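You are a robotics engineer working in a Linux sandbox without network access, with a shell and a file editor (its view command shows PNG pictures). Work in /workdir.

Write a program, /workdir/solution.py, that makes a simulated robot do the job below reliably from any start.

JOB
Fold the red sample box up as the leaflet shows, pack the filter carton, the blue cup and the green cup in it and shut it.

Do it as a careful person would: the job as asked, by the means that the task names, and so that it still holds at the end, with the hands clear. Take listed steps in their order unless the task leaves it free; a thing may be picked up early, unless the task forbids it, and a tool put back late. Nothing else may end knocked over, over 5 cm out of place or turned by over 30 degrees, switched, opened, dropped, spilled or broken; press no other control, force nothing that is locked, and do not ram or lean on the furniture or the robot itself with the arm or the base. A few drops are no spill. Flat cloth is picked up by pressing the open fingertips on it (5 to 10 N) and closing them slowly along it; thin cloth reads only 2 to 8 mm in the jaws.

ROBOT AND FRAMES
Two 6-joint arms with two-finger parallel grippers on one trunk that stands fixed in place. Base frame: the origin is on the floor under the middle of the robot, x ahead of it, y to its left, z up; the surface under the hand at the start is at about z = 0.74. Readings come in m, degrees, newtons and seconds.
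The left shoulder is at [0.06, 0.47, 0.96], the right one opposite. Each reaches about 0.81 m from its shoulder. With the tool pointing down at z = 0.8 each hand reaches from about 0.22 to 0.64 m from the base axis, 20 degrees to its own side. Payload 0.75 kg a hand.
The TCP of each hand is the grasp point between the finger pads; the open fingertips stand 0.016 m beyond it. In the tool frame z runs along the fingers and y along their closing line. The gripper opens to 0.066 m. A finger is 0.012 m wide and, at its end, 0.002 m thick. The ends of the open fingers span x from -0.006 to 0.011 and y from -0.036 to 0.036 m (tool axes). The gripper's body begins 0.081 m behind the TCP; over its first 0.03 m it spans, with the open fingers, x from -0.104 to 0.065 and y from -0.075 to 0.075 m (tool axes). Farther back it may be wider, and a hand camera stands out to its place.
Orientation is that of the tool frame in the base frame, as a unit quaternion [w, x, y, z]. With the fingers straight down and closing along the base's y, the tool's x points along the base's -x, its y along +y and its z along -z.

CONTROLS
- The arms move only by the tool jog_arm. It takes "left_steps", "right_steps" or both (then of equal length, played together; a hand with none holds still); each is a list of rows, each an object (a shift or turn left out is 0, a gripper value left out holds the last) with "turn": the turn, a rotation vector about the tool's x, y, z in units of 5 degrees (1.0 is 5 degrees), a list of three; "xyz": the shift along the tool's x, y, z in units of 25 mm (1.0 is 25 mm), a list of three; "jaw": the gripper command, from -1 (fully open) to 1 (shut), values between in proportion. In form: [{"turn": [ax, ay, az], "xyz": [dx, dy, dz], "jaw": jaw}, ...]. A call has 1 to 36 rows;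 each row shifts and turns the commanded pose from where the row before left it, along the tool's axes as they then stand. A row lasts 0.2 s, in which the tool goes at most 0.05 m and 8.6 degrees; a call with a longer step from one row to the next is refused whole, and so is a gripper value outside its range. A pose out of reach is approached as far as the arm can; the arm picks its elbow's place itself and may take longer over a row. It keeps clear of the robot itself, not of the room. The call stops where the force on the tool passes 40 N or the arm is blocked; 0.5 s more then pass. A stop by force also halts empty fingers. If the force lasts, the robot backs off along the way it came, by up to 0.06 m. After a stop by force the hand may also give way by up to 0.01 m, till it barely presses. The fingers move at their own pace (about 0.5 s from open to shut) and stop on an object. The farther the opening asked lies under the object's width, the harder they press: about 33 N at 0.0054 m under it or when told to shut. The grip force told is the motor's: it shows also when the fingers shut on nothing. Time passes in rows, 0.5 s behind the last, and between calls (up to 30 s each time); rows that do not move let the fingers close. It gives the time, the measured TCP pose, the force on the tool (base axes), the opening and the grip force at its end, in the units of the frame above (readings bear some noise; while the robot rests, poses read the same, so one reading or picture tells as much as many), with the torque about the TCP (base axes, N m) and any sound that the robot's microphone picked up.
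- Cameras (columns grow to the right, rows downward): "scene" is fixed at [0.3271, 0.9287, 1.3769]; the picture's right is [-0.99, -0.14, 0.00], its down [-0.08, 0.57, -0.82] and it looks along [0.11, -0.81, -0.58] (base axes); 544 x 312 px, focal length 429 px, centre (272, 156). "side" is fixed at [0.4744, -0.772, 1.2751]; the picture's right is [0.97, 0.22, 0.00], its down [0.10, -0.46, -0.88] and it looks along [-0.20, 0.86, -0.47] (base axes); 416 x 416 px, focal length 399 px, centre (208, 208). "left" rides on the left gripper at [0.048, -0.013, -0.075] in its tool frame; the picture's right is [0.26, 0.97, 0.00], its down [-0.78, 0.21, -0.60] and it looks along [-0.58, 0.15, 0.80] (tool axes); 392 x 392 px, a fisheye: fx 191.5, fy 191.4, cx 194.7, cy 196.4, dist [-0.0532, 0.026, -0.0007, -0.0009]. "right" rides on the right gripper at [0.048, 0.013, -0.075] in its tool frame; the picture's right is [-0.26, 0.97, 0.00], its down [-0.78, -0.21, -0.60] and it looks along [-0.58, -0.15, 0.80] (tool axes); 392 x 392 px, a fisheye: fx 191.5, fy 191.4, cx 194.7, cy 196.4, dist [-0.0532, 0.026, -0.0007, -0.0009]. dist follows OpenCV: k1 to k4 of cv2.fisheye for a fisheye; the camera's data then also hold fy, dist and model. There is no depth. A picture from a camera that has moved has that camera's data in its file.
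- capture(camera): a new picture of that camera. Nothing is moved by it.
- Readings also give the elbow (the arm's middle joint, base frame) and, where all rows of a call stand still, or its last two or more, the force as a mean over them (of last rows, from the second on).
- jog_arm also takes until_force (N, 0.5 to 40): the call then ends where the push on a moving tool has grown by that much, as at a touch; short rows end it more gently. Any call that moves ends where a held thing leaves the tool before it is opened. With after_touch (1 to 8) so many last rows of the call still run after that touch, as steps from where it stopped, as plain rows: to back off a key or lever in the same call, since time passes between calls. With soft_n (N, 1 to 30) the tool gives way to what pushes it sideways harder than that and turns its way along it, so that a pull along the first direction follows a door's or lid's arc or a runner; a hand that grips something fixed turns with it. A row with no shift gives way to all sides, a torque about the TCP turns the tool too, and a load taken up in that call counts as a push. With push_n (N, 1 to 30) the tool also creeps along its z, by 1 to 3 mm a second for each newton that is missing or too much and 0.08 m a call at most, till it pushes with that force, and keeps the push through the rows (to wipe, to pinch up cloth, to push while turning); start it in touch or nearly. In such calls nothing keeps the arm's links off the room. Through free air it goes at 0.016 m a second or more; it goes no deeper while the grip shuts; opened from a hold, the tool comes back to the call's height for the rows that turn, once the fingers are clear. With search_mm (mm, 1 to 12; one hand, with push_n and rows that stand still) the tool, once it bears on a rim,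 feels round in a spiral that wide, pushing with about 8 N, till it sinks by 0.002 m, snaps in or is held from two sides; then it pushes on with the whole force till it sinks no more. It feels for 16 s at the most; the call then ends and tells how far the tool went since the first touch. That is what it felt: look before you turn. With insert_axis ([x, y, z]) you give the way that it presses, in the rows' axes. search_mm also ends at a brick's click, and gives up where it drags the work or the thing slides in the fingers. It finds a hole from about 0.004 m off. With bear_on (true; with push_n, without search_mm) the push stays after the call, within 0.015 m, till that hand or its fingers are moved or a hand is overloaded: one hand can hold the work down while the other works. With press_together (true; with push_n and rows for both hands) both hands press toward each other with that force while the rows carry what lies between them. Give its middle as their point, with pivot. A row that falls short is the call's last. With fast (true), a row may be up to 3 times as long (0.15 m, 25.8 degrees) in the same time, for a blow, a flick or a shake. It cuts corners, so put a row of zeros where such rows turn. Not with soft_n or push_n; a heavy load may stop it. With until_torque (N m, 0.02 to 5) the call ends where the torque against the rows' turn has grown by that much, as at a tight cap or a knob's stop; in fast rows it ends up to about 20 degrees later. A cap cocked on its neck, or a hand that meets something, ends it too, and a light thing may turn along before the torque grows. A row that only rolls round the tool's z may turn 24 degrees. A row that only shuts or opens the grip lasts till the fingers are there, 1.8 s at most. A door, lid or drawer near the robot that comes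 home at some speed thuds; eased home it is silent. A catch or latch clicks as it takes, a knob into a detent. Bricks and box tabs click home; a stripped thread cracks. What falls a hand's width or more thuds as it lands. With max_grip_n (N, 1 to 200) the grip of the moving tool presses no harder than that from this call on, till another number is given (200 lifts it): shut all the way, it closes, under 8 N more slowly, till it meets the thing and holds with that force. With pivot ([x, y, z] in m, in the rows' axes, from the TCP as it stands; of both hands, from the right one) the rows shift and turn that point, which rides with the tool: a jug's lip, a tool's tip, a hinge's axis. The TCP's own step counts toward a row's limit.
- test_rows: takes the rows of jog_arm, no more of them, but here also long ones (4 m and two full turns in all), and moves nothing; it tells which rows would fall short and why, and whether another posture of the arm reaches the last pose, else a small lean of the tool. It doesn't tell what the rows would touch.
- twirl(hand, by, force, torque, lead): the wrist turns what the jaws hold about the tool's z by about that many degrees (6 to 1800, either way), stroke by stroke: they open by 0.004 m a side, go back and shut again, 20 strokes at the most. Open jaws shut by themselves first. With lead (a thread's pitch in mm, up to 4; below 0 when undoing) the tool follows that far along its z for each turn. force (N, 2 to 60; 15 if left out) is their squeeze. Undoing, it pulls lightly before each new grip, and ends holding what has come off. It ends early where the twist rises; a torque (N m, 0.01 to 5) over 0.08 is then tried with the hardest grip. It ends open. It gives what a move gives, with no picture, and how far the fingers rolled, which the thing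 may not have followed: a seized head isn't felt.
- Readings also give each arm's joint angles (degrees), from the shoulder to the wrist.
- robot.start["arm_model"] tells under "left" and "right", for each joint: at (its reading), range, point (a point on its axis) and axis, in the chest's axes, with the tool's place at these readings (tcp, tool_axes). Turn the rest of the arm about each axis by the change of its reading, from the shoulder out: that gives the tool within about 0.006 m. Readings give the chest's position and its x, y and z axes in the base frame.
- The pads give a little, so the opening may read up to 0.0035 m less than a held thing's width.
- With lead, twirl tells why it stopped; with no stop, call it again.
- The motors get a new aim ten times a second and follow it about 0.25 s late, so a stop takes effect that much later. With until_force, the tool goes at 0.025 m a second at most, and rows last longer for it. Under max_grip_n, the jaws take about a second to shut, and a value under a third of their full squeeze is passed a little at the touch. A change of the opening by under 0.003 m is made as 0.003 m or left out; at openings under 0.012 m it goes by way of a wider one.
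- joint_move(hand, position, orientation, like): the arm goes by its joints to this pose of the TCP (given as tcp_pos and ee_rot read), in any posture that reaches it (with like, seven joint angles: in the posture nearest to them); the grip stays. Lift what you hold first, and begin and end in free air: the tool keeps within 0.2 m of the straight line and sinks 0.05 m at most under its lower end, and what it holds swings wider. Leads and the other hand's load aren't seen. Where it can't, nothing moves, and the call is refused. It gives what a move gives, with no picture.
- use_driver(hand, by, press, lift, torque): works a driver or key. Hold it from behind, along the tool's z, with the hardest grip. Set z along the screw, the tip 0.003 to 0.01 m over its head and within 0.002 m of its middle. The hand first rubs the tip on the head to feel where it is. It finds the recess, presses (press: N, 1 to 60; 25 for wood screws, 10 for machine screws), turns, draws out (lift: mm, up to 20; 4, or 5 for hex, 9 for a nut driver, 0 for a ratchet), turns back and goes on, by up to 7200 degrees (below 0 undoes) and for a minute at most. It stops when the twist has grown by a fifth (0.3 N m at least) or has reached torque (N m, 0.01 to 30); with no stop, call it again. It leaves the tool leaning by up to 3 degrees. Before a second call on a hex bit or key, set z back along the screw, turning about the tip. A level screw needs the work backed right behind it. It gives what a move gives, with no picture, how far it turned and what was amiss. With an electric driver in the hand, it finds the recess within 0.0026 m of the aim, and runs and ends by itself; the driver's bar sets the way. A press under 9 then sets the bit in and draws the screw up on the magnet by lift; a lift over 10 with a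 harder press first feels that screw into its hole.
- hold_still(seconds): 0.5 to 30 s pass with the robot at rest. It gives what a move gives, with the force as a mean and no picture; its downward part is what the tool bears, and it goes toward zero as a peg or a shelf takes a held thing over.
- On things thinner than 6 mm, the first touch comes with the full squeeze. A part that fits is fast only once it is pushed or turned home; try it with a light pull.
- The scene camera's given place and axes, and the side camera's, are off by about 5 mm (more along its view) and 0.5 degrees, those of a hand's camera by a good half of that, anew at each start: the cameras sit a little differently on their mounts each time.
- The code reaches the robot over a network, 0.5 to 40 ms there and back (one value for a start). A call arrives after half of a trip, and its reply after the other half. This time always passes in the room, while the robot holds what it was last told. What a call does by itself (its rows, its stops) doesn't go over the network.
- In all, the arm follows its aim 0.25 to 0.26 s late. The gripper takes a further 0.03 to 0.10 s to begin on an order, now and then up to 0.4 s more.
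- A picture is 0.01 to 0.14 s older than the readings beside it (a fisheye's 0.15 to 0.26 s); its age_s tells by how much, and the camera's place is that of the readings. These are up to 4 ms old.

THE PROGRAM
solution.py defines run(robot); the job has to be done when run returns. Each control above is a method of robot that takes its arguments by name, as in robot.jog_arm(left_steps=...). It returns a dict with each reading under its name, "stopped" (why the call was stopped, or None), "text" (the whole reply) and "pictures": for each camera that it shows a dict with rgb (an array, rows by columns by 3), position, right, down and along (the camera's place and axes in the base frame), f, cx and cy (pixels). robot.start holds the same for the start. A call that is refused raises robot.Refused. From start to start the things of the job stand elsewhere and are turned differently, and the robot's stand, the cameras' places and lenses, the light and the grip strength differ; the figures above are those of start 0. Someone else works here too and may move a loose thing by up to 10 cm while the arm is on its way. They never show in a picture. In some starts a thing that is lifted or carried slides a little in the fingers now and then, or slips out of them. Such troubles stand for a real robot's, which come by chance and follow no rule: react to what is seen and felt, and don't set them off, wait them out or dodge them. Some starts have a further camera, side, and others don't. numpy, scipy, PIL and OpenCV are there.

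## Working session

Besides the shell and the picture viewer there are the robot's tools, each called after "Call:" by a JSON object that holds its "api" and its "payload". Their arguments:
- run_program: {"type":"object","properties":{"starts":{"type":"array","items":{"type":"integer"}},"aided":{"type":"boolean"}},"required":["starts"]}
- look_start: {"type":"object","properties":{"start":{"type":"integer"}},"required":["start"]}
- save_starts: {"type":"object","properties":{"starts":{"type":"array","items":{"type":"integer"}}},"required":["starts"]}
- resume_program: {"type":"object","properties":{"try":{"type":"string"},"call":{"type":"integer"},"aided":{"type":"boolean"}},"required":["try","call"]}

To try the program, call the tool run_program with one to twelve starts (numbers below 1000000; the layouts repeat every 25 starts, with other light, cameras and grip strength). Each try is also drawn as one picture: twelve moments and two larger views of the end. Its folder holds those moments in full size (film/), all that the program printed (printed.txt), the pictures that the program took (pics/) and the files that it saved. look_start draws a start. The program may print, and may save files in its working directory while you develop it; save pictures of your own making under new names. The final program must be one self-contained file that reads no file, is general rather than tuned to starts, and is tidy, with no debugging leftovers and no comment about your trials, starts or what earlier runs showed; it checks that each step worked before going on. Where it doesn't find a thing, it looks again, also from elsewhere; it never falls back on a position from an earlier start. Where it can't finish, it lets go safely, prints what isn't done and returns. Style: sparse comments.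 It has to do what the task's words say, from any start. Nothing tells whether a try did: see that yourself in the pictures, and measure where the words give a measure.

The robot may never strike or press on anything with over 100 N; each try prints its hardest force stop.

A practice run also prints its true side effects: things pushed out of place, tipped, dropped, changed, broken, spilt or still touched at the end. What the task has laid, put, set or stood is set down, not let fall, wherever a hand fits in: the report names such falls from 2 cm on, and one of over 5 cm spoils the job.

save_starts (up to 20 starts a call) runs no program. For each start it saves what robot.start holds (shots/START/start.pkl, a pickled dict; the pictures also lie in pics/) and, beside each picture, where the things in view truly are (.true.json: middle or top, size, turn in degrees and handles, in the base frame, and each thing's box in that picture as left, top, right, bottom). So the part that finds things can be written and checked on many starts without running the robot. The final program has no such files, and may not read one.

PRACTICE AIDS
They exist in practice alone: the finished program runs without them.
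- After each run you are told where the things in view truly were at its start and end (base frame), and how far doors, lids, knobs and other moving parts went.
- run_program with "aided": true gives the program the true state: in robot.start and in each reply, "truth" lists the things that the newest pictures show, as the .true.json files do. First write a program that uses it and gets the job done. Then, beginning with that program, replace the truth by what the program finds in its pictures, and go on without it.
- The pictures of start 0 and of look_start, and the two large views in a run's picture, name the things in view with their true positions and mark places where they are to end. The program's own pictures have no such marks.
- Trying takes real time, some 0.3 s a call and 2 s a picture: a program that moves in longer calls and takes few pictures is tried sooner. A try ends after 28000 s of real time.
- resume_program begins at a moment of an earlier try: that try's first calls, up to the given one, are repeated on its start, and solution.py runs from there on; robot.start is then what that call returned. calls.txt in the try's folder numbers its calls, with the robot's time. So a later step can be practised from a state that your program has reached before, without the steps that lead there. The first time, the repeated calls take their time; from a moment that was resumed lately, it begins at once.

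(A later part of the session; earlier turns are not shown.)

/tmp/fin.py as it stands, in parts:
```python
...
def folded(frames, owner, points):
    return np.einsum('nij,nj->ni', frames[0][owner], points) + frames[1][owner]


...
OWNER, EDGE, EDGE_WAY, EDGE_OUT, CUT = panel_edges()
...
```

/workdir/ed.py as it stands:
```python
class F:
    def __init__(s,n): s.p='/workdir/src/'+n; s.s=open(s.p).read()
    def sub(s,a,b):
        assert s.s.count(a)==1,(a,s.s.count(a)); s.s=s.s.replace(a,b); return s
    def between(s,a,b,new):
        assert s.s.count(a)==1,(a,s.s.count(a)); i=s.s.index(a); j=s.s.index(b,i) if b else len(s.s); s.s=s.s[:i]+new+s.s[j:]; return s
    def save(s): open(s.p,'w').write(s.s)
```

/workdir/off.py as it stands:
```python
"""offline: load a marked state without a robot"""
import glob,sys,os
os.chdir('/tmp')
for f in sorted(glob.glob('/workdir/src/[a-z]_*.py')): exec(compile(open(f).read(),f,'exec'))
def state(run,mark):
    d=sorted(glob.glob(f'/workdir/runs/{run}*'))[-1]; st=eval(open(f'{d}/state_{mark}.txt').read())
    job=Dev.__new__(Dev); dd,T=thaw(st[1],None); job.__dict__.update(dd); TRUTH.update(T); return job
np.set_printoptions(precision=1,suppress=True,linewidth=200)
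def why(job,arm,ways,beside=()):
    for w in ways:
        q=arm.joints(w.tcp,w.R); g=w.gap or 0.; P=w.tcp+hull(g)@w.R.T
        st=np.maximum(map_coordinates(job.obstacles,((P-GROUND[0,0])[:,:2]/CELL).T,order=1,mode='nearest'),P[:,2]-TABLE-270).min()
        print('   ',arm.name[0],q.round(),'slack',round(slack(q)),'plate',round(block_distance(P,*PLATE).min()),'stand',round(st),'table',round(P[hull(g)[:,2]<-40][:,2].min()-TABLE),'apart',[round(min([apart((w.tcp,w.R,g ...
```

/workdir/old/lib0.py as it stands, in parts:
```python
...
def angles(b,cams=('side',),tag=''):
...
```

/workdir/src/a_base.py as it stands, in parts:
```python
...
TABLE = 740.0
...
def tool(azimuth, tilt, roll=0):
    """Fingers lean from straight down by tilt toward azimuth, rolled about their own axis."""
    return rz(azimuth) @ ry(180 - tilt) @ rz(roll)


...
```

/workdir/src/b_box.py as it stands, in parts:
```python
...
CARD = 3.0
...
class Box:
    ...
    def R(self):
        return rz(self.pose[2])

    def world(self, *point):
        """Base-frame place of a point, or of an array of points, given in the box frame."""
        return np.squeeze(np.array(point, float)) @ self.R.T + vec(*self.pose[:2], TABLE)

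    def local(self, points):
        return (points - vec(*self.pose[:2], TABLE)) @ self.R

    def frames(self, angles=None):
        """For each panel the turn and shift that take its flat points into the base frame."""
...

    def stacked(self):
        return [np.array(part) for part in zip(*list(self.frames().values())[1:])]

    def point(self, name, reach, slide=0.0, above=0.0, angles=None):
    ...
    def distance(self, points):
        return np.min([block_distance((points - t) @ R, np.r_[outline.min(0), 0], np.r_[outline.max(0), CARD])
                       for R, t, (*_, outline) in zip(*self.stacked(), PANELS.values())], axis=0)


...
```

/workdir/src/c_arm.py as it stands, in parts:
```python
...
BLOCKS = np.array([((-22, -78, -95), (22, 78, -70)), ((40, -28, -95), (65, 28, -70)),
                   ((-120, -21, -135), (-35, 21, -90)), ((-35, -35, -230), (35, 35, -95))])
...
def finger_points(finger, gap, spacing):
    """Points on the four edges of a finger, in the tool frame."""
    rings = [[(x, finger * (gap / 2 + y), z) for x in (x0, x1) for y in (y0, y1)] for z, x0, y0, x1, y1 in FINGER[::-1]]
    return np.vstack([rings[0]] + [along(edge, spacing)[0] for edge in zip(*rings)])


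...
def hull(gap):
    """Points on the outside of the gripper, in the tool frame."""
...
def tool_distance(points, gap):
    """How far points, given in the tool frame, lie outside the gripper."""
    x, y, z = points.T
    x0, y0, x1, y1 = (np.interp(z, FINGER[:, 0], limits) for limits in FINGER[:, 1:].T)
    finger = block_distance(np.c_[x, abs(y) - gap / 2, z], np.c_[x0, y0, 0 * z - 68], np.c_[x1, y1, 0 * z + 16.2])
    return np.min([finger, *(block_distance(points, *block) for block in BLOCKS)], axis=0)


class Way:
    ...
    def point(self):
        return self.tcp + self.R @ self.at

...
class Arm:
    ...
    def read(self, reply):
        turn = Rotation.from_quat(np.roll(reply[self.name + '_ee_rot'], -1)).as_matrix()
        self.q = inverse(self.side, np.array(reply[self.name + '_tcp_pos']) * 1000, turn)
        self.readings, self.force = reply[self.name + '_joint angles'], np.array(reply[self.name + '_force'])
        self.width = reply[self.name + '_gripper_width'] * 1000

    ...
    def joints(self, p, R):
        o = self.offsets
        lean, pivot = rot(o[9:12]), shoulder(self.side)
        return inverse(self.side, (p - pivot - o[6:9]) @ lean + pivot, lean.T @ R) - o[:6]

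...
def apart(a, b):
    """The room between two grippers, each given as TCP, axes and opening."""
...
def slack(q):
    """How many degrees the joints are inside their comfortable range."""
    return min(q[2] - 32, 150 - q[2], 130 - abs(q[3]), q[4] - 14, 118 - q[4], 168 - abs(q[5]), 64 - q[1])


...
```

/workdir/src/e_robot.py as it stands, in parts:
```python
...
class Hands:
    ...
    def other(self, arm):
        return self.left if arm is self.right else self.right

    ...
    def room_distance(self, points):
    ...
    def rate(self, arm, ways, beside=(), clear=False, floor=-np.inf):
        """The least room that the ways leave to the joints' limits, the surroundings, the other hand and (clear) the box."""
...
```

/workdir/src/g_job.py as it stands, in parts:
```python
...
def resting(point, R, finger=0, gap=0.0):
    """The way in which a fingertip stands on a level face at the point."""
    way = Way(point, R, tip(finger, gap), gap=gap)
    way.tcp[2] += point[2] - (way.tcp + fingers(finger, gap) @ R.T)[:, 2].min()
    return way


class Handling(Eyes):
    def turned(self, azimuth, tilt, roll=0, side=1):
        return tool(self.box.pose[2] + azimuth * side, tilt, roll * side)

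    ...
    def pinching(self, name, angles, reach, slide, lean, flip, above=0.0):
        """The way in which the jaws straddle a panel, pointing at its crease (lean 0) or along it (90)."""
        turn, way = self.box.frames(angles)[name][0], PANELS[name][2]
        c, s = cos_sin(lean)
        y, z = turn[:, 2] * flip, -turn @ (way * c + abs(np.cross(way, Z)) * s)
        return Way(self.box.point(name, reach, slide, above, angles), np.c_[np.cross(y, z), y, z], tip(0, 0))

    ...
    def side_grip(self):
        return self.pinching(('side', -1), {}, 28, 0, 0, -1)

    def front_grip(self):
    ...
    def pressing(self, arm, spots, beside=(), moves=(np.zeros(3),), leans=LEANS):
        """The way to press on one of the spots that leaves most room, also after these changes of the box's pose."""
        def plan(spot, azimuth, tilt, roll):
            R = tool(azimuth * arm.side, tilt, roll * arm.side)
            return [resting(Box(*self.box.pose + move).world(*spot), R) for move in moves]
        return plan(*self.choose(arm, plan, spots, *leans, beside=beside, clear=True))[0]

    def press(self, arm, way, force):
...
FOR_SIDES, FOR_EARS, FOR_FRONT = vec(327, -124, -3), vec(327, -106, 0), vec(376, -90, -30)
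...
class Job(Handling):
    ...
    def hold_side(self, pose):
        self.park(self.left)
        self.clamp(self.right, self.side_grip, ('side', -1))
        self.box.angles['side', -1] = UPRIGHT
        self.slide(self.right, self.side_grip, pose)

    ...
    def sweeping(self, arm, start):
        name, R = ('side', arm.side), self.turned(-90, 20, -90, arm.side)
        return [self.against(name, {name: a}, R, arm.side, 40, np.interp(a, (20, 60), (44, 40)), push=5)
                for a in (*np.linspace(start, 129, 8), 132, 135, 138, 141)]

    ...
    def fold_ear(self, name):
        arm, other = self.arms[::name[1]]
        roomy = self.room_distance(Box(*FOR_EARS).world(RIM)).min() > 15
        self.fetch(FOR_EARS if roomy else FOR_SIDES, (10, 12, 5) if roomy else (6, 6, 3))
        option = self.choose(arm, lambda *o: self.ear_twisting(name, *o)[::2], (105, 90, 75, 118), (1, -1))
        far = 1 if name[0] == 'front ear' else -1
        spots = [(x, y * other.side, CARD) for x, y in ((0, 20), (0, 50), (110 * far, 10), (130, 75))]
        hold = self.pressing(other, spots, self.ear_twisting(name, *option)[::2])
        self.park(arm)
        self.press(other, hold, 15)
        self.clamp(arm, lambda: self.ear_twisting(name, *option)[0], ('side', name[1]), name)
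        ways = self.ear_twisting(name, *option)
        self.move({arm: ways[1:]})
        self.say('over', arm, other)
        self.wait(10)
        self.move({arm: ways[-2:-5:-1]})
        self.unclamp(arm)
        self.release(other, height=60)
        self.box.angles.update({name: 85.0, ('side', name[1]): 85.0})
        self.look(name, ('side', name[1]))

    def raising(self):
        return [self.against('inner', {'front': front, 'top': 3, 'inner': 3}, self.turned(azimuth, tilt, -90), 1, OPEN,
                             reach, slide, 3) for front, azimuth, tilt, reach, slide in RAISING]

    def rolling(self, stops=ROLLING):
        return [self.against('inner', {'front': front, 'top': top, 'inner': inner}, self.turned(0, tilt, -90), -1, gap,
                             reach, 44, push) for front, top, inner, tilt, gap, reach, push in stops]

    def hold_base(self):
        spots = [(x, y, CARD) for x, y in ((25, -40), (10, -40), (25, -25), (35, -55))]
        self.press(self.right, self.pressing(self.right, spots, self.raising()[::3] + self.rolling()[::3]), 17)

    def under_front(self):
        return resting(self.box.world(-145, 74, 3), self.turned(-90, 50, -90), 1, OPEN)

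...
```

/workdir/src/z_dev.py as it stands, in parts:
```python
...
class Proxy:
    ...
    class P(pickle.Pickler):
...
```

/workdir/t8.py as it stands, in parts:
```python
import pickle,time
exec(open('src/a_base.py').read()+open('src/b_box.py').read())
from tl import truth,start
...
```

```bash
cd /workdir && for s in 38 43 34; do W=200 ./S 087_start$s 10 | grep -E "choice|roll|TROUBLE|raised" | head -13; done; ./S 083_start37 10 | grep -E "choice|roll" | head -9;  ./S 083_start34 10 | grep -E "choice|roll" | head -9
```

```text
choice right [(25,-40,3.0),-50,15,90] 2.0
[901] raised l err [-0.3,3.2,-0.8] F [-15,9,0] w 66.0 r err [-0.1,1.5,0.1] F [-1,-6,21] w 0.0 feL=89 front=88 back=0 top=5 inner=4 feR=89
[914] roll l err [-2.3,-1.3,0] F [2,-1,4] w 49.8 r err [-0.2,2.8,0.2] F [-1,-1,13] w 0.0 feL=87 front=47 top=1 inner=1 feR=87
[916] roll l err [-0.6,-0.3,0.3] F [4,-4,-7] w 52.6 r err [-0.2,2.9,0.2] F [1,1,14] w 0.0 front=70 top=2 inner=2
[919] roll l err [-1,2,-2.1] F [-14,6,1] w 58.2 r err [-0.1,2.9,0.1] F [4,2,20] w 0.0 feL=90 front=91 top=8 inner=6 feR=91
[920] roll l err [-1,2.5,-1.7] F [-1,-0,7] w 60.8 r err [-0.1,3,0.1] F [3,-2,22] w 0.0 sL=84 feL=103 front=92 sR=83 top=19 inner=13 feR=102
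[922] roll l err [0.3,2.3,0.9] F [1,-2,9] w 61.4 r err [-0.1,3,0.1] F [3,3,20] w 0.0 top=34
[923] roll l err [1.2,2.4,2.2] F [-9,6,10] w 61.4 r err [0,3,0.1] F [1,2,18] w 0.0 feL=101 top=54 feR=100
[924] roll l err [3.4,2.1,13.7] F [-15,9,23] w 61.7 r err [1.5,2.4,-0.1] F [2,2,17] w 0.0 feL=103 top=57 inner=9 feR=102 box [2,0,-1]
[925] roll l err [5.5,1.4,21.6] F [-24,15,27] w 61.0 r err [3.7,1.5,-0.2] F [2,2,17] w 0.0 feL=105 inner=8 feR=103 box [4,-2,-1]
TROUBLE stopped in row 2 (left hand): the force on the tool passed its limit at 40 N (the readings are from after the stop); the commanded pose is now the measured one
choice right [(25,-40,3.0),-50,15,-90] 2.1
[1031] roll l err [-1.8,0.1,-1.1] F [-3,1,4] w 61.9 r err [0.9,0.2,0.4] F [1,-1,16] w 0.0 
choice right [(25,-40,3.0),-50,15,90] 1.8
[812] raised l err [0.1,2.5,-2.2] F [-18,10,1] w 66.0 r err [-0.1,-0.3,0.3] F [-1,-6,26] w 0.0 feL=89 front=88 top=5 inner=4 feR=89 back=0
[825] roll l err [-0.7,-0.8,-0.5] F [2,-1,6] w 49.8 r err [-0.1,0,0.4] F [-1,-8,17] w 0.0 feL=88 front=47 top=1 inner=1 feR=86
[827] roll l err [-1.7,0.7,-1.4] F [7,-7,-6] w 52.6 r err [0,-0.2,0.3] F [2,-0,20] w 0.0 front=68 top=2
[831] roll l err [0.1,3.1,-2.9] F [-7,3,2] w 60.8 r err [0.1,-0,0.3] F [2,-6,25] w 0.0 feL=91 front=91 top=9 inner=7 feR=91
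[832] roll l err [0.4,3,-2.9] F [-0,-2,6] w 60.8 r err [0.1,-0.1,0.3] F [1,-7,24] w 0.0 feL=103 sL=83 sR=84 front=92 top=20 inner=13 feR=103
[834] roll l err [2.7,3,-0.9] F [2,-3,8] w 61.6 r err [0.1,-0.1,0.3] F [1,-5,24] w 0.0 top=37
[835] roll l err [2.2,2.9,2.5] F [-13,8,13] w 61.2 r err [0.1,-0.1,0.3] F [-1,-6,19] w 0.0 feL=98 top=54 inner=12 feR=98
[836] roll l err [4.4,2.8,14.1] F [-11,5,23] w 61.2 r err [1.4,-0.3,0.1] F [2,-3,23] w 0.0 feL=97 front=91 top=56 inner=10 feR=97
TROUBLE stopped in row 2 (left hand): the force on the tool passed its limit at 40 N (the readings are from after the stop); the commanded pose is now the measured one
choice right [(25,-40,3.0),-50,15,-90] 2.3
[944] roll l err [-0.1,1.1,-0.3] F [-0,-1,4] w 62.0 r err [0.5,0.9,0.3] F [-3,-7,15] w 0.0  box [1,3,-0]
[946] roll l err [1.2,2.3,0.8] F [-11,8,2] w 58.8 r err [0.8,1.2,0.4] F [1,-3,19] w 0.0 front=67 box [1,3,-0]
choice right [(25,-40,3.0),-50,15,90] 2.0
[933] raised l err [0.5,4.5,-0.6] F [-17,9,-0] w 66.0 r err [0.6,1.1,-0.2] F [-3,-9,24] w 0.0 feL=89 feR=89 back=0 front=88 top=5 inner=4
[945] roll l err [-0.9,-1.8,-2.2] F [-1,-1,4] w 50.0 r err [0.7,1.7,-0] F [-3,-10,17] w 0.0 feL=87 feR=86 front=48 top=1 inner=1
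[948] roll l err [1.3,-0.8,1.1] F [-0,1,-6] w 52.8 r err [1.2,3,0] F [-2,-9,16] w 0.0 front=70 top=2 inner=2
[951] roll l err [-0.3,3.8,-2] F [-10,4,2] w 58.3 r err [1.3,3.1,-0.1] F [3,2,21] w 0.0 sR=85 feL=90 feR=90 front=90 top=8 inner=6
[952] roll l err [0.9,4.3,-3.1] F [-1,-1,6] w 60.8 r err [1.4,3.2,-0.1] F [3,-0,22] w 0.0 feL=96 feR=97 top=22 inner=13
[954] roll l err [3.3,4.5,-1.8] F [1,-2,8] w 61.4 r err [1.4,3.3,-0] F [2,1,20] w 0.0 sL=84 top=39
[955] roll l err [3.5,4.2,1.9] F [-14,9,11] w 61.1 r err [1.3,3.3,-0.1] F [-1,-7,16] w 0.0 feR=96 top=56 inner=12
[957] roll l err [6.2,4.1,13.4] F [-10,6,22] w 61.3 r err [2.7,2.9,-0.4] F [-0,-7,18] w 0.0 feL=97 feR=98 top=58 inner=9 box [2,-1,-0]
TROUBLE stopped in row 2 (left hand): the force on the tool passed its limit at 40 N (the readings are from after the stop); the commanded pose is now the measured one
choice right [(25,-40,3.0),-50,15,-90] 2.1
[1063] roll l err [0.7,1.2,0.6] F [2,-2,5] w 62.0 r err [-0.4,-0.1,-0.1] F [-2,-6,12] w 0.0 
[1066] roll l err [1.9,1.5,1.2] F [-10,8,3] w 58.9 r err [-0.2,0.1,-0.2] F [1,-0,18] w 0.0 front=67 top=31
choice right [(25,-40,3.0),-75,25,90] 2.3
[738] roll l err [-0.7,1.2,-1.4] F [1,-0,4] w 50.1 r err [-0.6,0.3,-0.6] F [-2,-6,13] w 0.0 feL=87 front=48 top=1 inner=1 feR=87
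[741] roll l err [-0.5,0.8,-1.5] F [10,-8,-6] w 52.8 r err [-0.6,0.3,-0.6] F [1,-2,13] w 0.0 front=70 top=2 inner=2
[744] roll l err [-0.1,2.3,-2] F [-14,8,2] w 58.2 r err [-0.5,0.3,-0.7] F [5,0,21] w 0.0 feL=91 front=91 top=9 inner=7 feR=90
[745] roll l err [-0,2.3,-2.2] F [-0,-1,6] w 58.5 r err [-0.4,0.4,-0.7] F [5,0,20] w 0.0 feL=97 front=91 top=21 inner=13 sR=85 feR=101
[746] roll l err [1.6,2.2,0.7] F [1,-2,9] w 59.1 r err [-0.4,0.4,-0.7] F [2,-2,20] w 0.0 top=35
[748] roll l err [3.4,2.3,0.3] F [-7,4,7] w 59.1 r err [-0.6,0.3,-0.6] F [-0,-0,14] w 0.0 feL=98 top=58 feR=97
[749] roll l err [3.3,2.3,0.6] F [3,-2,7] w 59.1 r err [-0.6,0.4,-0.5] F [-4,-4,15] w 0.0 sL=87 feL=94 front=87 top=79 sR=87 feR=94
[750] roll l err [3.5,2,4.1] F [-7,6,8] w 59.4 r err [-0.6,0.5,-0.7] F [-4,-8,20] w 0.0 sL=88 feL=95 front=89 top=80 inner=16 sR=88 feR=96
choice right [(25,-40,3.0),-75,15,-90] 1.5
[847] roll l err [0.5,-1.1,0] F [1,-2,5] w 50.0 r err [0.7,-0.1,-0] F [-2,-10,17] w 0.0 feL=87 feR=87 front=48 top=1 inner=1
[850] roll l err [0.5,-0.5,0.2] F [0,-1,-8] w 52.8 r err [0.7,0.2,0] F [-0,-2,17] w 0.0 front=70 top=2 inner=2
[853] roll l err [-0,3.9,-2.5] F [-14,6,2] w 58.2 r err [0.8,0.1,-0.2] F [4,1,20] w 0.0 feL=91 feR=92 front=91 top=9 inner=7
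[854] roll l err [-0.2,3.8,-2.9] F [-3,1,8] w 60.9 r err [0.8,0.1,-0.2] F [1,-5,20] w 0.0 feL=103 feR=109 front=92 top=20 inner=13
[856] roll l err [1.3,3.7,-0.4] F [0,-1,8] w 61.5 r err [1.1,-0.3,-0.1] F [2,-7,20] w 0.0 feL=95 feR=96 front=91 top=36
[857] roll l err [2.6,3.5,1.8] F [-7,6,9] w 61.7 r err [1.1,-0.2,-0.2] F [-0,-4,20] w 0.0 feL=99 feR=99 sL=82 top=54
[858] roll l err [2.9,4,0.4] F [3,-2,8] w 59.4 r err [1.1,-0.1,-0.1] F [-0,-3,22] w 0.0 sR=87 feL=94 feR=94 sL=87 front=88 top=78
[859] roll l err [1.9,3.9,-1.1] F [-10,8,6] w 59.3 r err [1.1,-0.1,-0.1] F [1,-1,20] w 0.0 sR=90 feL=93 feR=93 sL=90 front=88 top=92
```

```bash
cd /workdir && cat > t53.py <<'E'
exec(open('/workdir/off.py').read())
import sys,time
log=lambda *a:None
def parts(job,arm,way,beside):
    q=arm.joints(way.tcp,way.R); P=way.tcp+hull(0.)@way.R.T; e=folded(job.box.stacked(),OWNER,EDGE); e=e[e[:,2]>way.point[2]+8]
    ap=[round(apart((way.tcp,way.R,0.),(b.tcp,b.R,b.gap or 0.))) for b in beside]
    return dict(slack=round(slack(q)),room=round(job.room_distance(P).min()),apart=min(ap),at=int(np.argmin(ap)),box=round(job.box.distance(P[P[:,2]>way.point[2]+15]).min()),solid=round(tool_distance((e-way.tcp)@way.R,0.).min()))
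job=state('087_start43',10); job.box.pose=FOR_FRONT+(-2,2,0); job.box.angles['side',-1]=85; job.box.angles['side',1]=85
beside=job.raising()+job.rolling(); other=job.right
for o in ((25,-40,-50,15,90),(25,-40,-50,15,-90),(25,-40,-75,25,90),(25,-40,-75,15,-90),(35,-55,-50,15,90)):
    way=resting(job.box.world(o[0],o[1],CARD),tool(-o[2],o[3],-o[4])); print(o,parts(job,other,way,beside))
res=[]
for x,y in itertools.product((-10,10,25,35,45),(-30,-40,-50,-60)):
    best=[]
    for az,tilt,roll in itertools.product((-25,-50,-75,-100,-125,-150),(5,15,25,35,45),(0,45,-45,90,-90,135,-135,180)):
        way=resting(job.box.world(x,y,CARD),tool(-az,tilt,-roll))
        r=job.rate(other,[way],beside[::2]+beside[11:12],True,max([b[0] for b in best],default=-9)-3); best.append((r,(az,tilt,roll),way))
    best.sort(key=lambda b:-b[0])
    for b in best[:2]: print((x,y),round(b[0]),b[1],parts(job,other,b[2],beside))
E
python3 t53.py 2>&1 | cut -c1-150
```

```text
(25, -40, -50, 15, 90) {'slack': 10, 'room': 63, 'apart': 3, 'at': 12, 'box': 13, 'solid': 15}
(25, -40, -50, 15, -90) {'slack': 11, 'room': 107, 'apart': 3, 'at': 19, 'box': 12, 'solid': 14}
(25, -40, -75, 25, 90) {'slack': 4, 'room': 51, 'apart': 6, 'at': 16, 'box': 2, 'solid': 2}
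(25, -40, -75, 15, -90) {'slack': 15, 'room': 117, 'apart': 4, 'at': 16, 'box': 3, 'solid': 4}
(35, -55, -50, 15, 90) {'slack': 9, 'room': 64, 'apart': 18, 'at': 13, 'box': 1, 'solid': 2}
(-10, -30) 8 (-100, 25, 135) {'slack': 17, 'room': 82, 'apart': 8, 'at': 16, 'box': 9, 'solid': 8}
(-10, -30) 7 (-125, 35, 180) {'slack': 22, 'room': 121, 'apart': 11, 'at': 16, 'box': 4, 'solid': 6}
(-10, -40) 11 (-100, 25, -135) {'slack': 17, 'room': 100, 'apart': 11, 'at': 16, 'box': 6, 'solid': 7}
(-10, -40) 10 (-100, 25, 45) {'slack': 17, 'room': 62, 'apart': 10, 'at': 15, 'box': 7, 'solid': 9}
(-10, -50) 7 (-150, 35, 90) {'slack': 18, 'room': 130, 'apart': 10, 'at': 16, 'box': 4, 'solid': 4}
(-10, -50) 4 (-100, 15, -135) {'slack': 20, 'room': 93, 'apart': 4, 'at': 16, 'box': 7, 'solid': 9}
(-10, -60) 14 (-150, 25, 90) {'slack': 23, 'room': 107, 'apart': 14, 'at': 16, 'box': 8, 'solid': 10}
(-10, -60) 8 (-150, 35, 90) {'slack': 19, 'room': 125, 'apart': 20, 'at': 16, 'box': 4, 'solid': 4}
(10, -30) 16 (-100, 25, 135) {'slack': 19, 'room': 100, 'apart': 16, 'at': 16, 'box': 10, 'solid': 11}
(10, -30) 8 (-150, 5, 90) {'slack': 4, 'room': 108, 'apart': -16, 'at': 16, 'box': 21, 'solid': 26}
(10, -40) 14 (-100, 25, 45) {'slack': 19, 'room': 77, 'apart': 14, 'at': 16, 'box': 7, 'solid': 9}
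(10, -40) 13 (-100, 25, -135) {'slack': 19, 'room': 118, 'apart': 14, 'at': 16, 'box': 6, 'solid': 8}
(10, -50) 13 (-100, 15, 135) {'slack': 17, 'room': 87, 'apart': 18, 'at': 16, 'box': 7, 'solid': 8}
(10, -50) 10 (-100, 15, -135) {'slack': 21, 'room': 110, 'apart': 10, 'at': 16, 'box': 7, 'solid': 9}
(10, -60) 15 (-150, 15, 90) {'slack': 18, 'room': 108, 'apart': 15, 'at': 16, 'box': 10, 'solid': 12}
(10, -60) 7 (-150, 5, 90) {'slack': 6, 'room': 93, 'apart': 7, 'at': 16, 'box': 12, 'solid': 14}
(25, -30) 6 (-75, 25, 90) {'slack': 5, 'room': 56, 'apart': 6, 'at': 16, 'box': 5, 'solid': 5}
(25, -30) 5 (-75, 15, 180) {'slack': 15, 'room': 105, 'apart': 5, 'at': 16, 'box': 4, 'solid': 5}
(25, -40) 9 (-100, 15, 135) {'slack': 18, 'room': 105, 'apart': 12, 'at': 16, 'box': 4, 'solid': 6}
(25, -40) 5 (-75, 15, 180) {'slack': 14, 'room': 100, 'apart': 5, 'at': 16, 'box': 4, 'solid': 5}
(25, -50) 10 (-100, 15, 45) {'slack': 22, 'room': 79, 'apart': 10, 'at': 16, 'box': 8, 'solid': 9}
(25, -50) 9 (-100, 15, 135) {'slack': 19, 'room': 100, 'apart': 22, 'at': 16, 'box': 4, 'solid': 5}
(25, -60) 14 (-150, 5, 90) {'slack': 7, 'room': 106, 'apart': 14, 'at': 16, 'box': 8, 'solid': 10}
(25, -60) 8 (-100, 5, -135) {'slack': 27, 'room': 115, 'apart': 7, 'at': 19, 'box': 6, 'solid': 7}
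(35, -30) 4 (-75, 15, -135) {'slack': 16, 'room': 120, 'apart': 7, 'at': 16, 'box': 3, 'solid': 2}
(35, -30) -2 (-125, 15, 180) {'slack': 23, 'room': 143, 'apart': 10, 'at': 16, 'box': -1, 'solid': -1}
(35, -40) 4 (-25, 5, -135) {'slack': 8, 'room': 108, 'apart': 4, 'at': 16, 'box': 2, 'solid': 4}
(35, -40) 4 (-50, 15, -90) {'slack': 11, 'room': 116, 'apart': 4, 'at': 17, 'box': 6, 'solid': 9}
(35, -50) 8 (-50, 15, 90) {'slack': 10, 'room': 66, 'apart': 13, 'at': 13, 'box': 4, 'solid': 5}
(35, -50) 7 (-50, 15, -90) {'slack': 10, 'room': 111, 'apart': 13, 'at': 18, 'box': 4, 'solid': 5}
(35, -60) 7 (-100, 5, 45) {'slack': 27, 'room': 77, 'apart': 7, 'at': 17, 'box': 6, 'solid': 8}
(35, -60) 5 (-25, 5, -45) {'slack': 25, 'room': 113, 'apart': 7, 'at': 16, 'box': 3, 'solid': 5}
(45, -30) 1 (-25, 25, -45) {'slack': 2, 'room': 108, 'apart': 1, 'at': 16, 'box': 2, 'solid': 5}
(45, -30) -1 (-25, 15, -135) {'slack': 0, 'room': 106, 'apart': 6, 'at': 16, 'box': 0, 'solid': 0}
(45, -40) 3 (-50, 15, 90) {'slack': 11, 'room': 80, 'apart': 3, 'at': 14, 'box': 2, 'solid': 4}
(45, -40) 1 (-25, 25, -90) {'slack': 1, 'room': 93, 'apart': 2, 'at': 16, 'box': 1, 'solid': 2}
(45, -50) 4 (-25, 15, 135) {'slack': 12, 'room': 50, 'apart': 4, 'at': 16, 'box': 2, 'solid': 4}
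(45, -50) 2 (-50, 15, 90) {'slack': 10, 'room': 75, 'apart': 13, 'at': 14, 'box': 1, 'solid': 3}
(45, -60) 0 (-50, 5, 90) {'slack': 24, 'room': 82, 'apart': 4, 'at': 15, 'box': 0, 'solid': 1}
(45, -60) -1 (-150, 25, 90) {'slack': 20, 'room': 155, 'apart': 34, 'at': 16, 'box': 0, 'solid': 0}
```

```bash
cd /workdir && python3 - <<'E'
from ed import F
f=F('b_box.py')
f.sub('''    def stacked(self):
        return [np.array(part) for part in zip(*list(self.frames().values())[1:])]
''','''    def stacked(self, angles=None):
        return [np.array(part) for part in zip(*list(self.frames(angles).values())[1:])]
''')
f.save()
E
cat > t53.py <<'E'
exec(open('/workdir/off.py').read())
import sys,time
log=lambda *a:None
job=state('087_start43',10); job.box.pose=FOR_FRONT+(-2,2,0); job.box.angles['side',-1]=85; job.box.angles['side',1]=85
SW=np.vstack([folded(job.box.stacked({'front':92,'top':t,'inner':12}),OWNER,EDGE)[OWNER==3] for t in range(20,125,8)])
def parts(job,arm,way,beside):
    q=arm.joints(way.tcp,way.R); P=way.tcp+hull(0.)@way.R.T; e=folded(job.box.stacked(),OWNER,EDGE); e=e[e[:,2]>way.point[2]+8]
    ap=[round(apart((way.tcp,way.R,0.),(b.tcp,b.R,b.gap or 0.))) for b in beside]
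    return dict(slack=round(slack(q)),room=round(job.room_distance(P).min()),apart=min(ap),at=int(np.argmin(ap)),box=round(job.box.distance(P[P[:,2]>way.point[2]+15]).min()),solid=round(tool_distance((e-way.tcp)@way.R,0.).min()),sweep=round(tool_distance((SW-way.tcp)@way.R,0.).min()))
beside=job.raising()+job.rolling(); other=job.right
for o in ((25,-40,-50,15,90),(25,-40,-50,15,-90),(25,-40,-75,25,90),(25,-40,-75,15,-90),(35,-55,-50,15,90)):
    way=resting(job.box.world(o[0],o[1],CARD),tool(-o[2],o[3],-o[4])); print(o,parts(job,other,way,beside))
res=[]
for x,y in itertools.product((10,20,28,35,45),(-30,-40,-50,-60)):
    best=[]
    for az,tilt,roll in itertools.product((-25,-50,-75,-100,-125,-150),(5,15,25,35),(0,45,-45,90,-90,135,-135,180)):
        way=resting(job.box.world(x,y,CARD),tool(-az,tilt,-roll)); s=2*tool_distance((SW-way.tcp)@way.R,0.).min()
        fl=max([b[0] for b in best],default=-9)-3
        if s<fl: continue
        r=min(s,job.rate(other,[way],beside[::2]+beside[11:12],True,fl)); best.append((r,(az,tilt,roll),way))
    best.sort(key=lambda b:-b[0])
    for b in best[:2]: print((x,y),round(b[0]),b[1],parts(job,other,b[2],beside))
E
python3 t53.py 2>&1 | cut -c1-150
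```

```text
(25, -40, -50, 15, 90) {'slack': 10, 'room': 63, 'apart': 3, 'at': 12, 'box': 13, 'solid': 15, 'sweep': 2}
(25, -40, -50, 15, -90) {'slack': 11, 'room': 107, 'apart': 3, 'at': 19, 'box': 12, 'solid': 14, 'sweep': -9}
(25, -40, -75, 25, 90) {'slack': 4, 'room': 51, 'apart': 6, 'at': 16, 'box': 2, 'solid': 2, 'sweep': 13}
(25, -40, -75, 15, -90) {'slack': 15, 'room': 117, 'apart': 4, 'at': 16, 'box': 3, 'solid': 4, 'sweep': -1}
(35, -55, -50, 15, 90) {'slack': 9, 'room': 64, 'apart': 18, 'at': 13, 'box': 1, 'solid': 2, 'sweep': 8}
(10, -30) 6 (-100, 35, 45) {'slack': 8, 'room': 87, 'apart': 19, 'at': 16, 'box': 3, 'solid': 4, 'sweep': 15}
(10, -30) 6 (-100, 25, 180) {'slack': 19, 'room': 108, 'apart': 6, 'at': 16, 'box': 3, 'solid': 3, 'sweep': 4}
(10, -40) 14 (-100, 25, 45) {'slack': 19, 'room': 77, 'apart': 14, 'at': 16, 'box': 7, 'solid': 9, 'sweep': 10}
(10, -40) 3 (-150, 25, 180) {'slack': 19, 'room': 147, 'apart': 3, 'at': 16, 'box': 2, 'solid': 1, 'sweep': 23}
(10, -50) 6 (-100, 15, 45) {'slack': 21, 'room': 67, 'apart': 6, 'at': 16, 'box': 8, 'solid': 10, 'sweep': 4}
(10, -50) 5 (-150, 15, 90) {'slack': 17, 'room': 113, 'apart': 5, 'at': 16, 'box': 12, 'solid': 14, 'sweep': 9}
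(10, -60) 15 (-150, 15, 90) {'slack': 18, 'room': 108, 'apart': 15, 'at': 16, 'box': 10, 'solid': 12, 'sweep': 9}
(10, -60) 5 (-150, 15, 135) {'slack': 25, 'room': 108, 'apart': 5, 'at': 16, 'box': 3, 'solid': 4, 'sweep': 7}
(20, -30) 5 (-100, 25, -45) {'slack': 21, 'room': 123, 'apart': 7, 'at': 16, 'box': 2, 'solid': 3, 'sweep': 7}
(20, -30) 4 (-100, 25, 45) {'slack': 20, 'room': 90, 'apart': 4, 'at': 16, 'box': 5, 'solid': 6, 'sweep': 20}
(20, -40) 10 (-100, 25, 45) {'slack': 19, 'room': 85, 'apart': 14, 'at': 16, 'box': 5, 'solid': 7, 'sweep': 20}
(20, -40) 6 (-125, 15, 180) {'slack': 25, 'room': 125, 'apart': 6, 'at': 16, 'box': 4, 'solid': 6, 'sweep': 12}
(20, -50) 10 (-100, 15, 45) {'slack': 21, 'room': 75, 'apart': 10, 'at': 16, 'box': 8, 'solid': 9, 'sweep': 14}
(20, -50) 8 (-100, 15, -135) {'slack': 22, 'room': 119, 'apart': 10, 'at': 16, 'box': 7, 'solid': 9, 'sweep': 4}
(20, -60) 7 (-150, 15, 90) {'slack': 18, 'room': 116, 'apart': 19, 'at': 16, 'box': 4, 'solid': 4, 'sweep': 12}
(20, -60) 3 (-150, 15, 180) {'slack': 24, 'room': 130, 'apart': 3, 'at': 16, 'box': 3, 'solid': 5, 'sweep': 17}
(28, -30) 4 (-75, 25, 90) {'slack': 6, 'room': 59, 'apart': 9, 'at': 16, 'box': 2, 'solid': 2, 'sweep': 9}
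(28, -30) 2 (-100, 15, 135) {'slack': 17, 'room': 113, 'apart': 2, 'at': 16, 'box': 2, 'solid': 3, 'sweep': 1}
(28, -40) 4 (-75, 15, 90) {'slack': 14, 'room': 60, 'apart': 4, 'at': 16, 'box': 5, 'solid': 7, 'sweep': 11}
(28, -40) 4 (-100, 15, 135) {'slack': 18, 'room': 108, 'apart': 12, 'at': 16, 'box': 2, 'solid': 3, 'sweep': 2}
(28, -50) 10 (-100, 15, 45) {'slack': 22, 'room': 82, 'apart': 10, 'at': 16, 'box': 7, 'solid': 8, 'sweep': 22}
(28, -50) 8 (-50, 15, 90) {'slack': 9, 'room': 61, 'apart': 12, 'at': 16, 'box': 4, 'solid': 5, 'sweep': 6}
(28, -60) 7 (-100, 5, 45) {'slack': 27, 'room': 71, 'apart': 7, 'at': 18, 'box': 7, 'solid': 8, 'sweep': 16}
(28, -60) 4 (-50, 5, 90) {'slack': 24, 'room': 68, 'apart': 4, 'at': 13, 'box': 4, 'solid': 6, 'sweep': 9}
(35, -30) 4 (-75, 15, -135) {'slack': 16, 'room': 120, 'apart': 7, 'at': 16, 'box': 3, 'solid': 2, 'sweep': 5}
(35, -30) -2 (-125, 15, 180) {'slack': 23, 'room': 143, 'apart': 10, 'at': 16, 'box': -1, 'solid': -1, 'sweep': 22}
(35, -40) 3 (-125, 5, 180) {'slack': 25, 'room': 129, 'apart': 4, 'at': 16, 'box': 1, 'solid': 2, 'sweep': 5}
(35, -40) 3 (-50, 15, 90) {'slack': 11, 'room': 71, 'apart': 3, 'at': 13, 'box': 11, 'solid': 14, 'sweep': 6}
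(35, -50) 8 (-50, 15, 90) {'slack': 10, 'room': 66, 'apart': 13, 'at': 13, 'box': 4, 'solid': 5, 'sweep': 6}
(35, -50) 4 (-75, 35, 45) {'slack': 2, 'room': 98, 'apart': 25, 'at': 15, 'box': -1, 'solid': -8, 'sweep': 23}
(35, -60) 7 (-100, 5, 45) {'slack': 27, 'room': 77, 'apart': 7, 'at': 17, 'box': 6, 'solid': 8, 'sweep': 17}
(35, -60) 5 (-25, 5, 135) {'slack': 24, 'room': 56, 'apart': 5, 'at': 16, 'box': 4, 'solid': 6, 'sweep': 10}
(45, -30) -1 (-50, 5, -90) {'slack': 25, 'room': 142, 'apart': 1, 'at': 16, 'box': -1, 'solid': 0, 'sweep': 3}
(45, -30) -2 (-50, 15, -90) {'slack': 13, 'room': 130, 'apart': 2, 'at': 16, 'box': -1, 'solid': 0, 'sweep': 0}
(45, -40) 3 (-50, 15, 90) {'slack': 11, 'room': 80, 'apart': 3, 'at': 14, 'box': 2, 'solid': 4, 'sweep': 6}
(45, -40) 1 (-100, 35, 135) {'slack': 24, 'room': 127, 'apart': 49, 'at': 16, 'box': 0, 'solid': 2, 'sweep': 32}
(45, -50) 2 (-50, 15, 90) {'slack': 10, 'room': 75, 'apart': 13, 'at': 14, 'box': 1, 'solid': 3, 'sweep': 6}
(45, -50) 0 (-25, 15, 135) {'slack': 12, 'room': 50, 'apart': 4, 'at': 16, 'box': 2, 'solid': 4, 'sweep': 0}
(45, -60) 0 (-50, 5, 90) {'slack': 24, 'room': 82, 'apart': 4, 'at': 15, 'box': 0, 'solid': 1, 'sweep': 12}
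(45, -60) -1 (-150, 25, 90) {'slack': 20, 'room': 155, 'apart': 34, 'at': 16, 'box': 0, 'solid': 0, 'sweep': 45}
```

```bash
cd /workdir && cat > t54.py <<'E'
exec(open('/workdir/off.py').read())
from scipy.optimize import differential_evolution
log=lambda *a:None
job=state('087_start43',10); job.box.pose=FOR_FRONT+(-2,2,0); job.box.angles['side',-1]=86; job.box.angles['side',1]=86
SW=np.vstack([folded(job.box.stacked({'front':92,'top':t,'inner':12}),OWNER,EDGE)[OWNER==3] for t in range(20,125,8)])
def dense(gap):
    P=[*finger_points(1,gap,6),*finger_points(-1,gap,6)]
    for low,high in BLOCKS:
        g=np.stack(np.meshgrid(*[np.linspace(a,b,2+(b-a)//6) for a,b in zip(low,high)]),-1).reshape(-1,3)
        P+=list(g[((abs(g-low)<1e-6)|(abs(g-high)<1e-6)).sum(1)>=2])
    return np.array(P)
beside=job.raising()+job.rolling(); other=job.right
L=np.vstack([b.tcp+dense(b.gap)@b.R.T for b in beside]); IDX=np.concatenate([[i]*len(dense(b.gap)) for i,b in enumerate(beside)])
keep=job.box.local(L)[:,1]<30; L=L[keep]; IDX=IDX[keep]
D0=dense(0.)
e=folded(job.box.stacked(),OWNER,EDGE); e=e[e[:,2]>TABLE+11]
def parts(way,full=False):
    q=other.joints(way.tcp,way.R); P=way.tcp+hull(0.)@way.R.T
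    d=tool_distance((L-way.tcp)@way.R,0.)
    r=dict(slack=slack(q),room=job.room_distance(P).min(),apart=d.min(),box=job.box.distance(P[P[:,2]>way.point[2]+15]).min(),solid=tool_distance((e-way.tcp)@way.R,0.).min(),sweep=tool_distance((SW-way.tcp)@way.R,0.).min())
    if full:
        r['at']=IDX[d.argmin()]; r['mine']=(L[d.argmin()]-way.tcp)@way.R; b=beside[r['at']]; r['left']=(L[d.argmin()]-b.tcp)@b.R
        r['old']=min(apart((way.tcp,way.R,0.),(b.tcp,b.R,b.gap or 0.)) for b in beside)
    return r
mk=lambda o: resting(job.box.world(o[0],o[1],CARD),job.turned(o[2],o[3],o[4]))
for o in ((25,-40,80,15,-90),(25,-40,80,15,90),(25,-40,105,25,-90),(25,-40,105,15,90),(35,-55,80,15,-90),(15,-40,130,25,-45),(20,-50,130,15,-45),(10,-60,180,15,-90)):
    print(o,{k:np.round(v).tolist() for k,v in parts(mk(o),True).items()})
def cost(o):
    r=parts(mk(o)); return -min(r['slack']*1.5,r['room']/2,r['apart']*0.6,r['box'],r['solid'],r['sweep'])
for lo,hi in ((-180,-110),(-110,-60),(-60,0),(0,110),(110,180)):
    r=differential_evolution(cost,[(0,35),(-70,-20),(40,220),(0,40),(lo,hi)],popsize=8,maxiter=25,seed=1,polish=False)
    print(r.x.round(),round(-r.fun,1),{k:np.round(v).tolist() for k,v in parts(mk(r.x),True).items()})
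E
time python3 t54.py 2>&1 | cut -c1-220
```

```text
(25, -40, 80, 15, -90) {'slack': 10.0, 'room': 63.0, 'apart': 9.0, 'box': 12.0, 'solid': 14.0, 'sweep': 2.0, 'at': 12, 'mine': [-124.0, -29.0, -87.0], 'left': [65.0, 0.0, -70.0], 'old': 3.0}
(25, -40, 80, 15, 90) {'slack': 11.0, 'room': 107.0, 'apart': 9.0, 'box': 11.0, 'solid': 13.0, 'sweep': -9.0, 'at': 19, 'mine': [66.0, 37.0, -71.0], 'left': [65.0, -22.0, -70.0], 'old': 3.0}
(25, -40, 105, 25, -90) {'slack': 4.0, 'room': 51.0, 'apart': 13.0, 'box': 1.0, 'solid': 1.0, 'sweep': 13.0, 'at': 16, 'mine': [-34.0, -79.0, -71.0], 'left': [65.0, -28.0, -80.0], 'old': 6.0}
(25, -40, 105, 15, 90) {'slack': 15.0, 'room': 117.0, 'apart': 10.0, 'box': 4.0, 'solid': 5.0, 'sweep': -1.0, 'at': 16, 'mine': [-16.0, 88.0, -67.0], 'left': [22.0, -78.0, -70.0], 'old': 4.0}
(35, -55, 80, 15, -90) {'slack': 9.0, 'room': 64.0, 'apart': 24.0, 'box': 1.0, 'solid': 1.0, 'sweep': 8.0, 'at': 13, 'mine': [-125.0, -44.0, -84.0], 'left': [65.0, -6.0, -70.0], 'old': 18.0}
(15, -40, 130, 25, -45) {'slack': 19.0, 'room': 81.0, 'apart': 20.0, 'box': 6.0, 'solid': 8.0, 'sweep': 15.0, 'at': 18, 'mine': [-22.0, -97.0, -63.0], 'left': [22.0, -78.0, -85.0], 'old': 14.0}
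(20, -50, 130, 15, -45) {'slack': 21.0, 'room': 75.0, 'apart': 16.0, 'box': 7.0, 'solid': 9.0, 'sweep': 14.0, 'at': 16, 'mine': [-23.0, -93.0, -67.0], 'left': [22.0, -66.0, -70.0], 'old': 10.0}
(10, -60, 180, 15, -90) {'slack': 18.0, 'room': 108.0, 'apart': 20.0, 'box': 9.0, 'solid': 11.0, 'sweep': 9.0, 'at': 16, 'mine': [84.0, -36.0, -76.0], 'left': [29.0, -49.0, -65.0], 'old': 15.0}
[   8.  -40.  156.   21. -110.] 9.4 {'slack': 24.0, 'room': 110.0, 'apart': 16.0, 'box': 10.0, 'solid': 12.0, 'sweep': 10.0, 'at': 18, 'mine': [38.0, -67.0, -68.0], 'left': [65.0, -28.0, -80.0], 'old': 9.0}
[  8. -54. 172.  19. -97.] 10.9 {'slack': 22.0, 'room': 113.0, 'apart': 20.0, 'box': 11.0, 'solid': 11.0, 'sweep': 11.0, 'at': 16, 'mine': [81.0, -40.0, -70.0], 'left': [29.0, -49.0, -65.0], 'old': 14.0}
[ 13. -42. 129.  21. -55.] 11.0 {'slack': 19.0, 'room': 67.0, 'apart': 18.0, 'box': 11.0, 'solid': 12.0, 'sweep': 13.0, 'at': 16, 'mine': [5.0, -95.0, -63.0], 'left': [22.0, -78.0, -70.0], 'old': 11.0}
[  7. -33. 134.  29.  54.] 8.3 {'slack': 23.0, 'room': 118.0, 'apart': 15.0, 'box': 8.0, 'solid': 9.0, 'sweep': 8.0, 'at': 19, 'mine': [-36.0, 77.0, -64.0], 'left': [65.0, -28.0, -90.0], 'old': 9.0}
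[  8. -52. 151.  19. 147.] 9.4 {'slack': 27.0, 'room': 117.0, 'apart': 16.0, 'box': 10.0, 'solid': 10.0, 'sweep': 10.0, 'at': 17, 'mine': [7.0, 94.0, -69.0], 'left': [22.0, -78.0, -70.0], 'old': 10.0}
real	0m20.011s
user	0m19.864s
sys	0m0.080s
```

```bash
cd /workdir && python3 - <<'E'
from ed import F
f=F('b_box.py')
f.sub('''    def stacked(self, angles=None):
        return [np.array(part) for part in zip(*list(self.frames(angles).values())[1:])]
''','''    def stacked(self):
        return [np.array(part) for part in zip(*list(self.frames().values())[1:])]
''')
f.save()
f=F('g_job.py')
f.between('''    def hold_base(self):''','''    def under_front(self):''','''    def hold_base(self):
        """The right hand holds the base down, clear of the left hand and of the inner wall's swing."""
        self.press(self.right, resting(self.box.world(13, -42, CARD), self.turned(129, 21, -55)), 17)

''')
f.sub('''        far = 1 if name[0] == 'front ear' else -1
        spots = [(x, y * other.side, CARD) for x, y in ((0, 20), (0, 50), (110 * far, 10), (130, 75))]
''','''        spots = [(x, y * other.side, CARD) for x, y in ((150, 75), (130, 75), (170, 60), (110, 40))]
''')
f.sub('''        return self.pinching(('side', -1), {}, 28, 0, 0, -1)
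''','''        return self.pinching(('side', -1), {('side', -1): max(self.box.angles['side', -1], 80)}, 28, 0, 0, -1)
''')
f.sub('''self.side_grip, ('side', -1))''','''self.side_grip, ('side', -1), gap=44.0)''')
f.save()
E
cat > t55.py <<'E'
exec(open('/workdir/off.py').read())
import sys
log=lambda *a:None
def parts(job,arm,way,beside):
    q=arm.joints(way.tcp,way.R); P=way.tcp+hull(0.)@way.R.T; e=folded(job.box.stacked(),OWNER,EDGE); e=e[e[:,2]>way.point[2]+8]
    ap=[round(apart((way.tcp,way.R,0.),(b.tcp,b.R,b.gap or 0.))) for b in beside]
    return dict(slack=round(slack(q)),room=round(job.room_distance(P).min()),apart=min(ap),at=int(np.argmin(ap)),box=round(job.box.distance(P[P[:,2]>way.point[2]+15]).min()),solid=round(tool_distance((e-way.tcp)@way.R,0.).min(initial=99)))
for run in sys.argv[1:]:
  for mark,armn in ((4,'left'),(5,'right')):
    job=state(run,mark); arm=getattr(job,armn); other=job.other(arm)
    beside=job.sweeping(arm,20)
    way=job.pressing(other,[(0, y * other.side, CARD) for y in (30, 45, 15)],beside[::2]+beside[-1:])
    print(run,armn,job.box.pose,job.box.local(way.point),parts(job,other,way,beside))
    if run==sys.argv[1]:
      for x,y in ((0,15),(0,30),(0,45),(0,60),(25,30),(25,50),(-25,30),(-25,50)):
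        best=None
        for az,tilt,roll in itertools.product((-25,-50,-75,-100,-125,0),(15,25,35,45),(0,45,-45,90,-90)):
            way=resting(job.box.world(x,y*other.side,CARD),tool(az*other.side,tilt,roll*other.side))
            r=job.rate(other,[way],beside[::2]+beside[-1:],True,best[0] if best else -99)
            if best is None or r>best[0]: best=(r,(az,tilt,roll),way)
        print('    ',(x,y),round(best[0]),best[1],parts(job,other,best[2],beside))
E
python3 t55.py 087_start38 087_start43 087_start10 087_start1
```

```text
087_start38 left [ 328.2 -123.    -1.5] [  0.  -45.    4.1] {'slack': 18, 'room': 26, 'apart': 28, 'at': 11, 'box': 17, 'solid': 99}
     (0, 15) 19 (-125, 45, -45) {'slack': 24, 'room': 104, 'apart': 19, 'at': 10, 'box': 19, 'solid': 99}
     (0, 30) 20 (-100, 45, -45) {'slack': 27, 'room': 80, 'apart': 30, 'at': 11, 'box': 19, 'solid': 99}
     (0, 45) 29 (-100, 35, -45) {'slack': 19, 'room': 77, 'apart': 29, 'at': 11, 'box': 18, 'solid': 99}
     (0, 60) 30 (-100, 35, -45) {'slack': 20, 'room': 77, 'apart': 38, 'at': 11, 'box': 18, 'solid': 99}
     (25, 30) 28 (-100, 35, -45) {'slack': 21, 'room': 102, 'apart': 28, 'at': 11, 'box': 18, 'solid': 99}
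     (25, 50) 30 (-100, 35, -45) {'slack': 21, 'room': 102, 'apart': 44, 'at': 11, 'box': 18, 'solid': 99}
     (-25, 30) 20 (-100, 45, -45) {'slack': 23, 'room': 55, 'apart': 21, 'at': 11, 'box': 19, 'solid': 99}
     (-25, 50) 30 (-100, 35, -90) {'slack': 17, 'room': 61, 'apart': 31, 'at': 11, 'box': 17, 'solid': 99}
087_start38 right [ 330.3 -139.1   -0.4] [-0.  45.   3.5] {'slack': 4, 'room': 62, 'apart': 3, 'at': 11, 'box': 5, 'solid': 7}
     (0, 15) -1 (-100, 35, 90) {'slack': 5, 'room': 29, 'apart': 4, 'at': 11, 'box': 6, 'solid': -1}
     (0, 30) 9 (-75, 25, 45) {'slack': 8, 'room': 52, 'apart': 9, 'at': 11, 'box': 8, 'solid': 10}
     (0, 45) 5 (-25, 35, -45) {'slack': 9, 'room': 28, 'apart': 5, 'at': 11, 'box': 6, 'solid': 4}
     (0, 60) 2 (0, 45, -90) {'slack': 1, 'room': 3, 'apart': 13, 'at': 11, 'box': 4, 'solid': 5}
     (25, 30) 1 (-100, 25, 45) {'slack': 1, 'room': 71, 'apart': 10, 'at': 11, 'box': 6, 'solid': 7}
     (25, 50) 5 (-50, 15, -90) {'slack': 3, 'room': 87, 'apart': 12, 'at': 11, 'box': 3, 'solid': 3}
     (-25, 30) 13 (-75, 25, 45) {'slack': 10, 'room': 27, 'apart': 13, 'at': 11, 'box': 8, 'solid': 10}
     (-25, 50) 11 (-25, 15, -90) {'slack': 5, 'room': 18, 'apart': 11, 'at': 11, 'box': 7, 'solid': 9}
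087_start43 left [ 333.1 -127.5   -3.4] [  0.  -45.    4.1] {'slack': 19, 'room': 29, 'apart': 28, 'at': 11, 'box': 17, 'solid': 99}
087_start43 right [ 334.  -143.3   -1.3] [ 0.  45.   3.8] {'slack': 9, 'room': 12, 'apart': 8, 'at': 11, 'box': 5, 'solid': 5}
087_start10 left [ 330.  -121.6   -3.6] [  0.  -45.    4.1] {'slack': 21, 'room': 26, 'apart': 28, 'at': 11, 'box': 17, 'solid': 99}
087_start10 right [ 330.6 -129.1   -2.7] [ 0.  45.   3.8] {'slack': 12, 'room': 10, 'apart': 7, 'at': 11, 'box': 3, 'solid': 4}
087_start1 left [ 330.  -121.6   -3.6] [  0.  -45.    4.1] {'slack': 21, 'room': 26, 'apart': 28, 'at': 11, 'box': 17, 'solid': 99}
087_start1 right [ 330.6 -129.1   -2.7] [ 0.  45.   3.8] {'slack': 12, 'room': 10, 'apart': 7, 'at': 11, 'box': 3, 'solid': 4}
```

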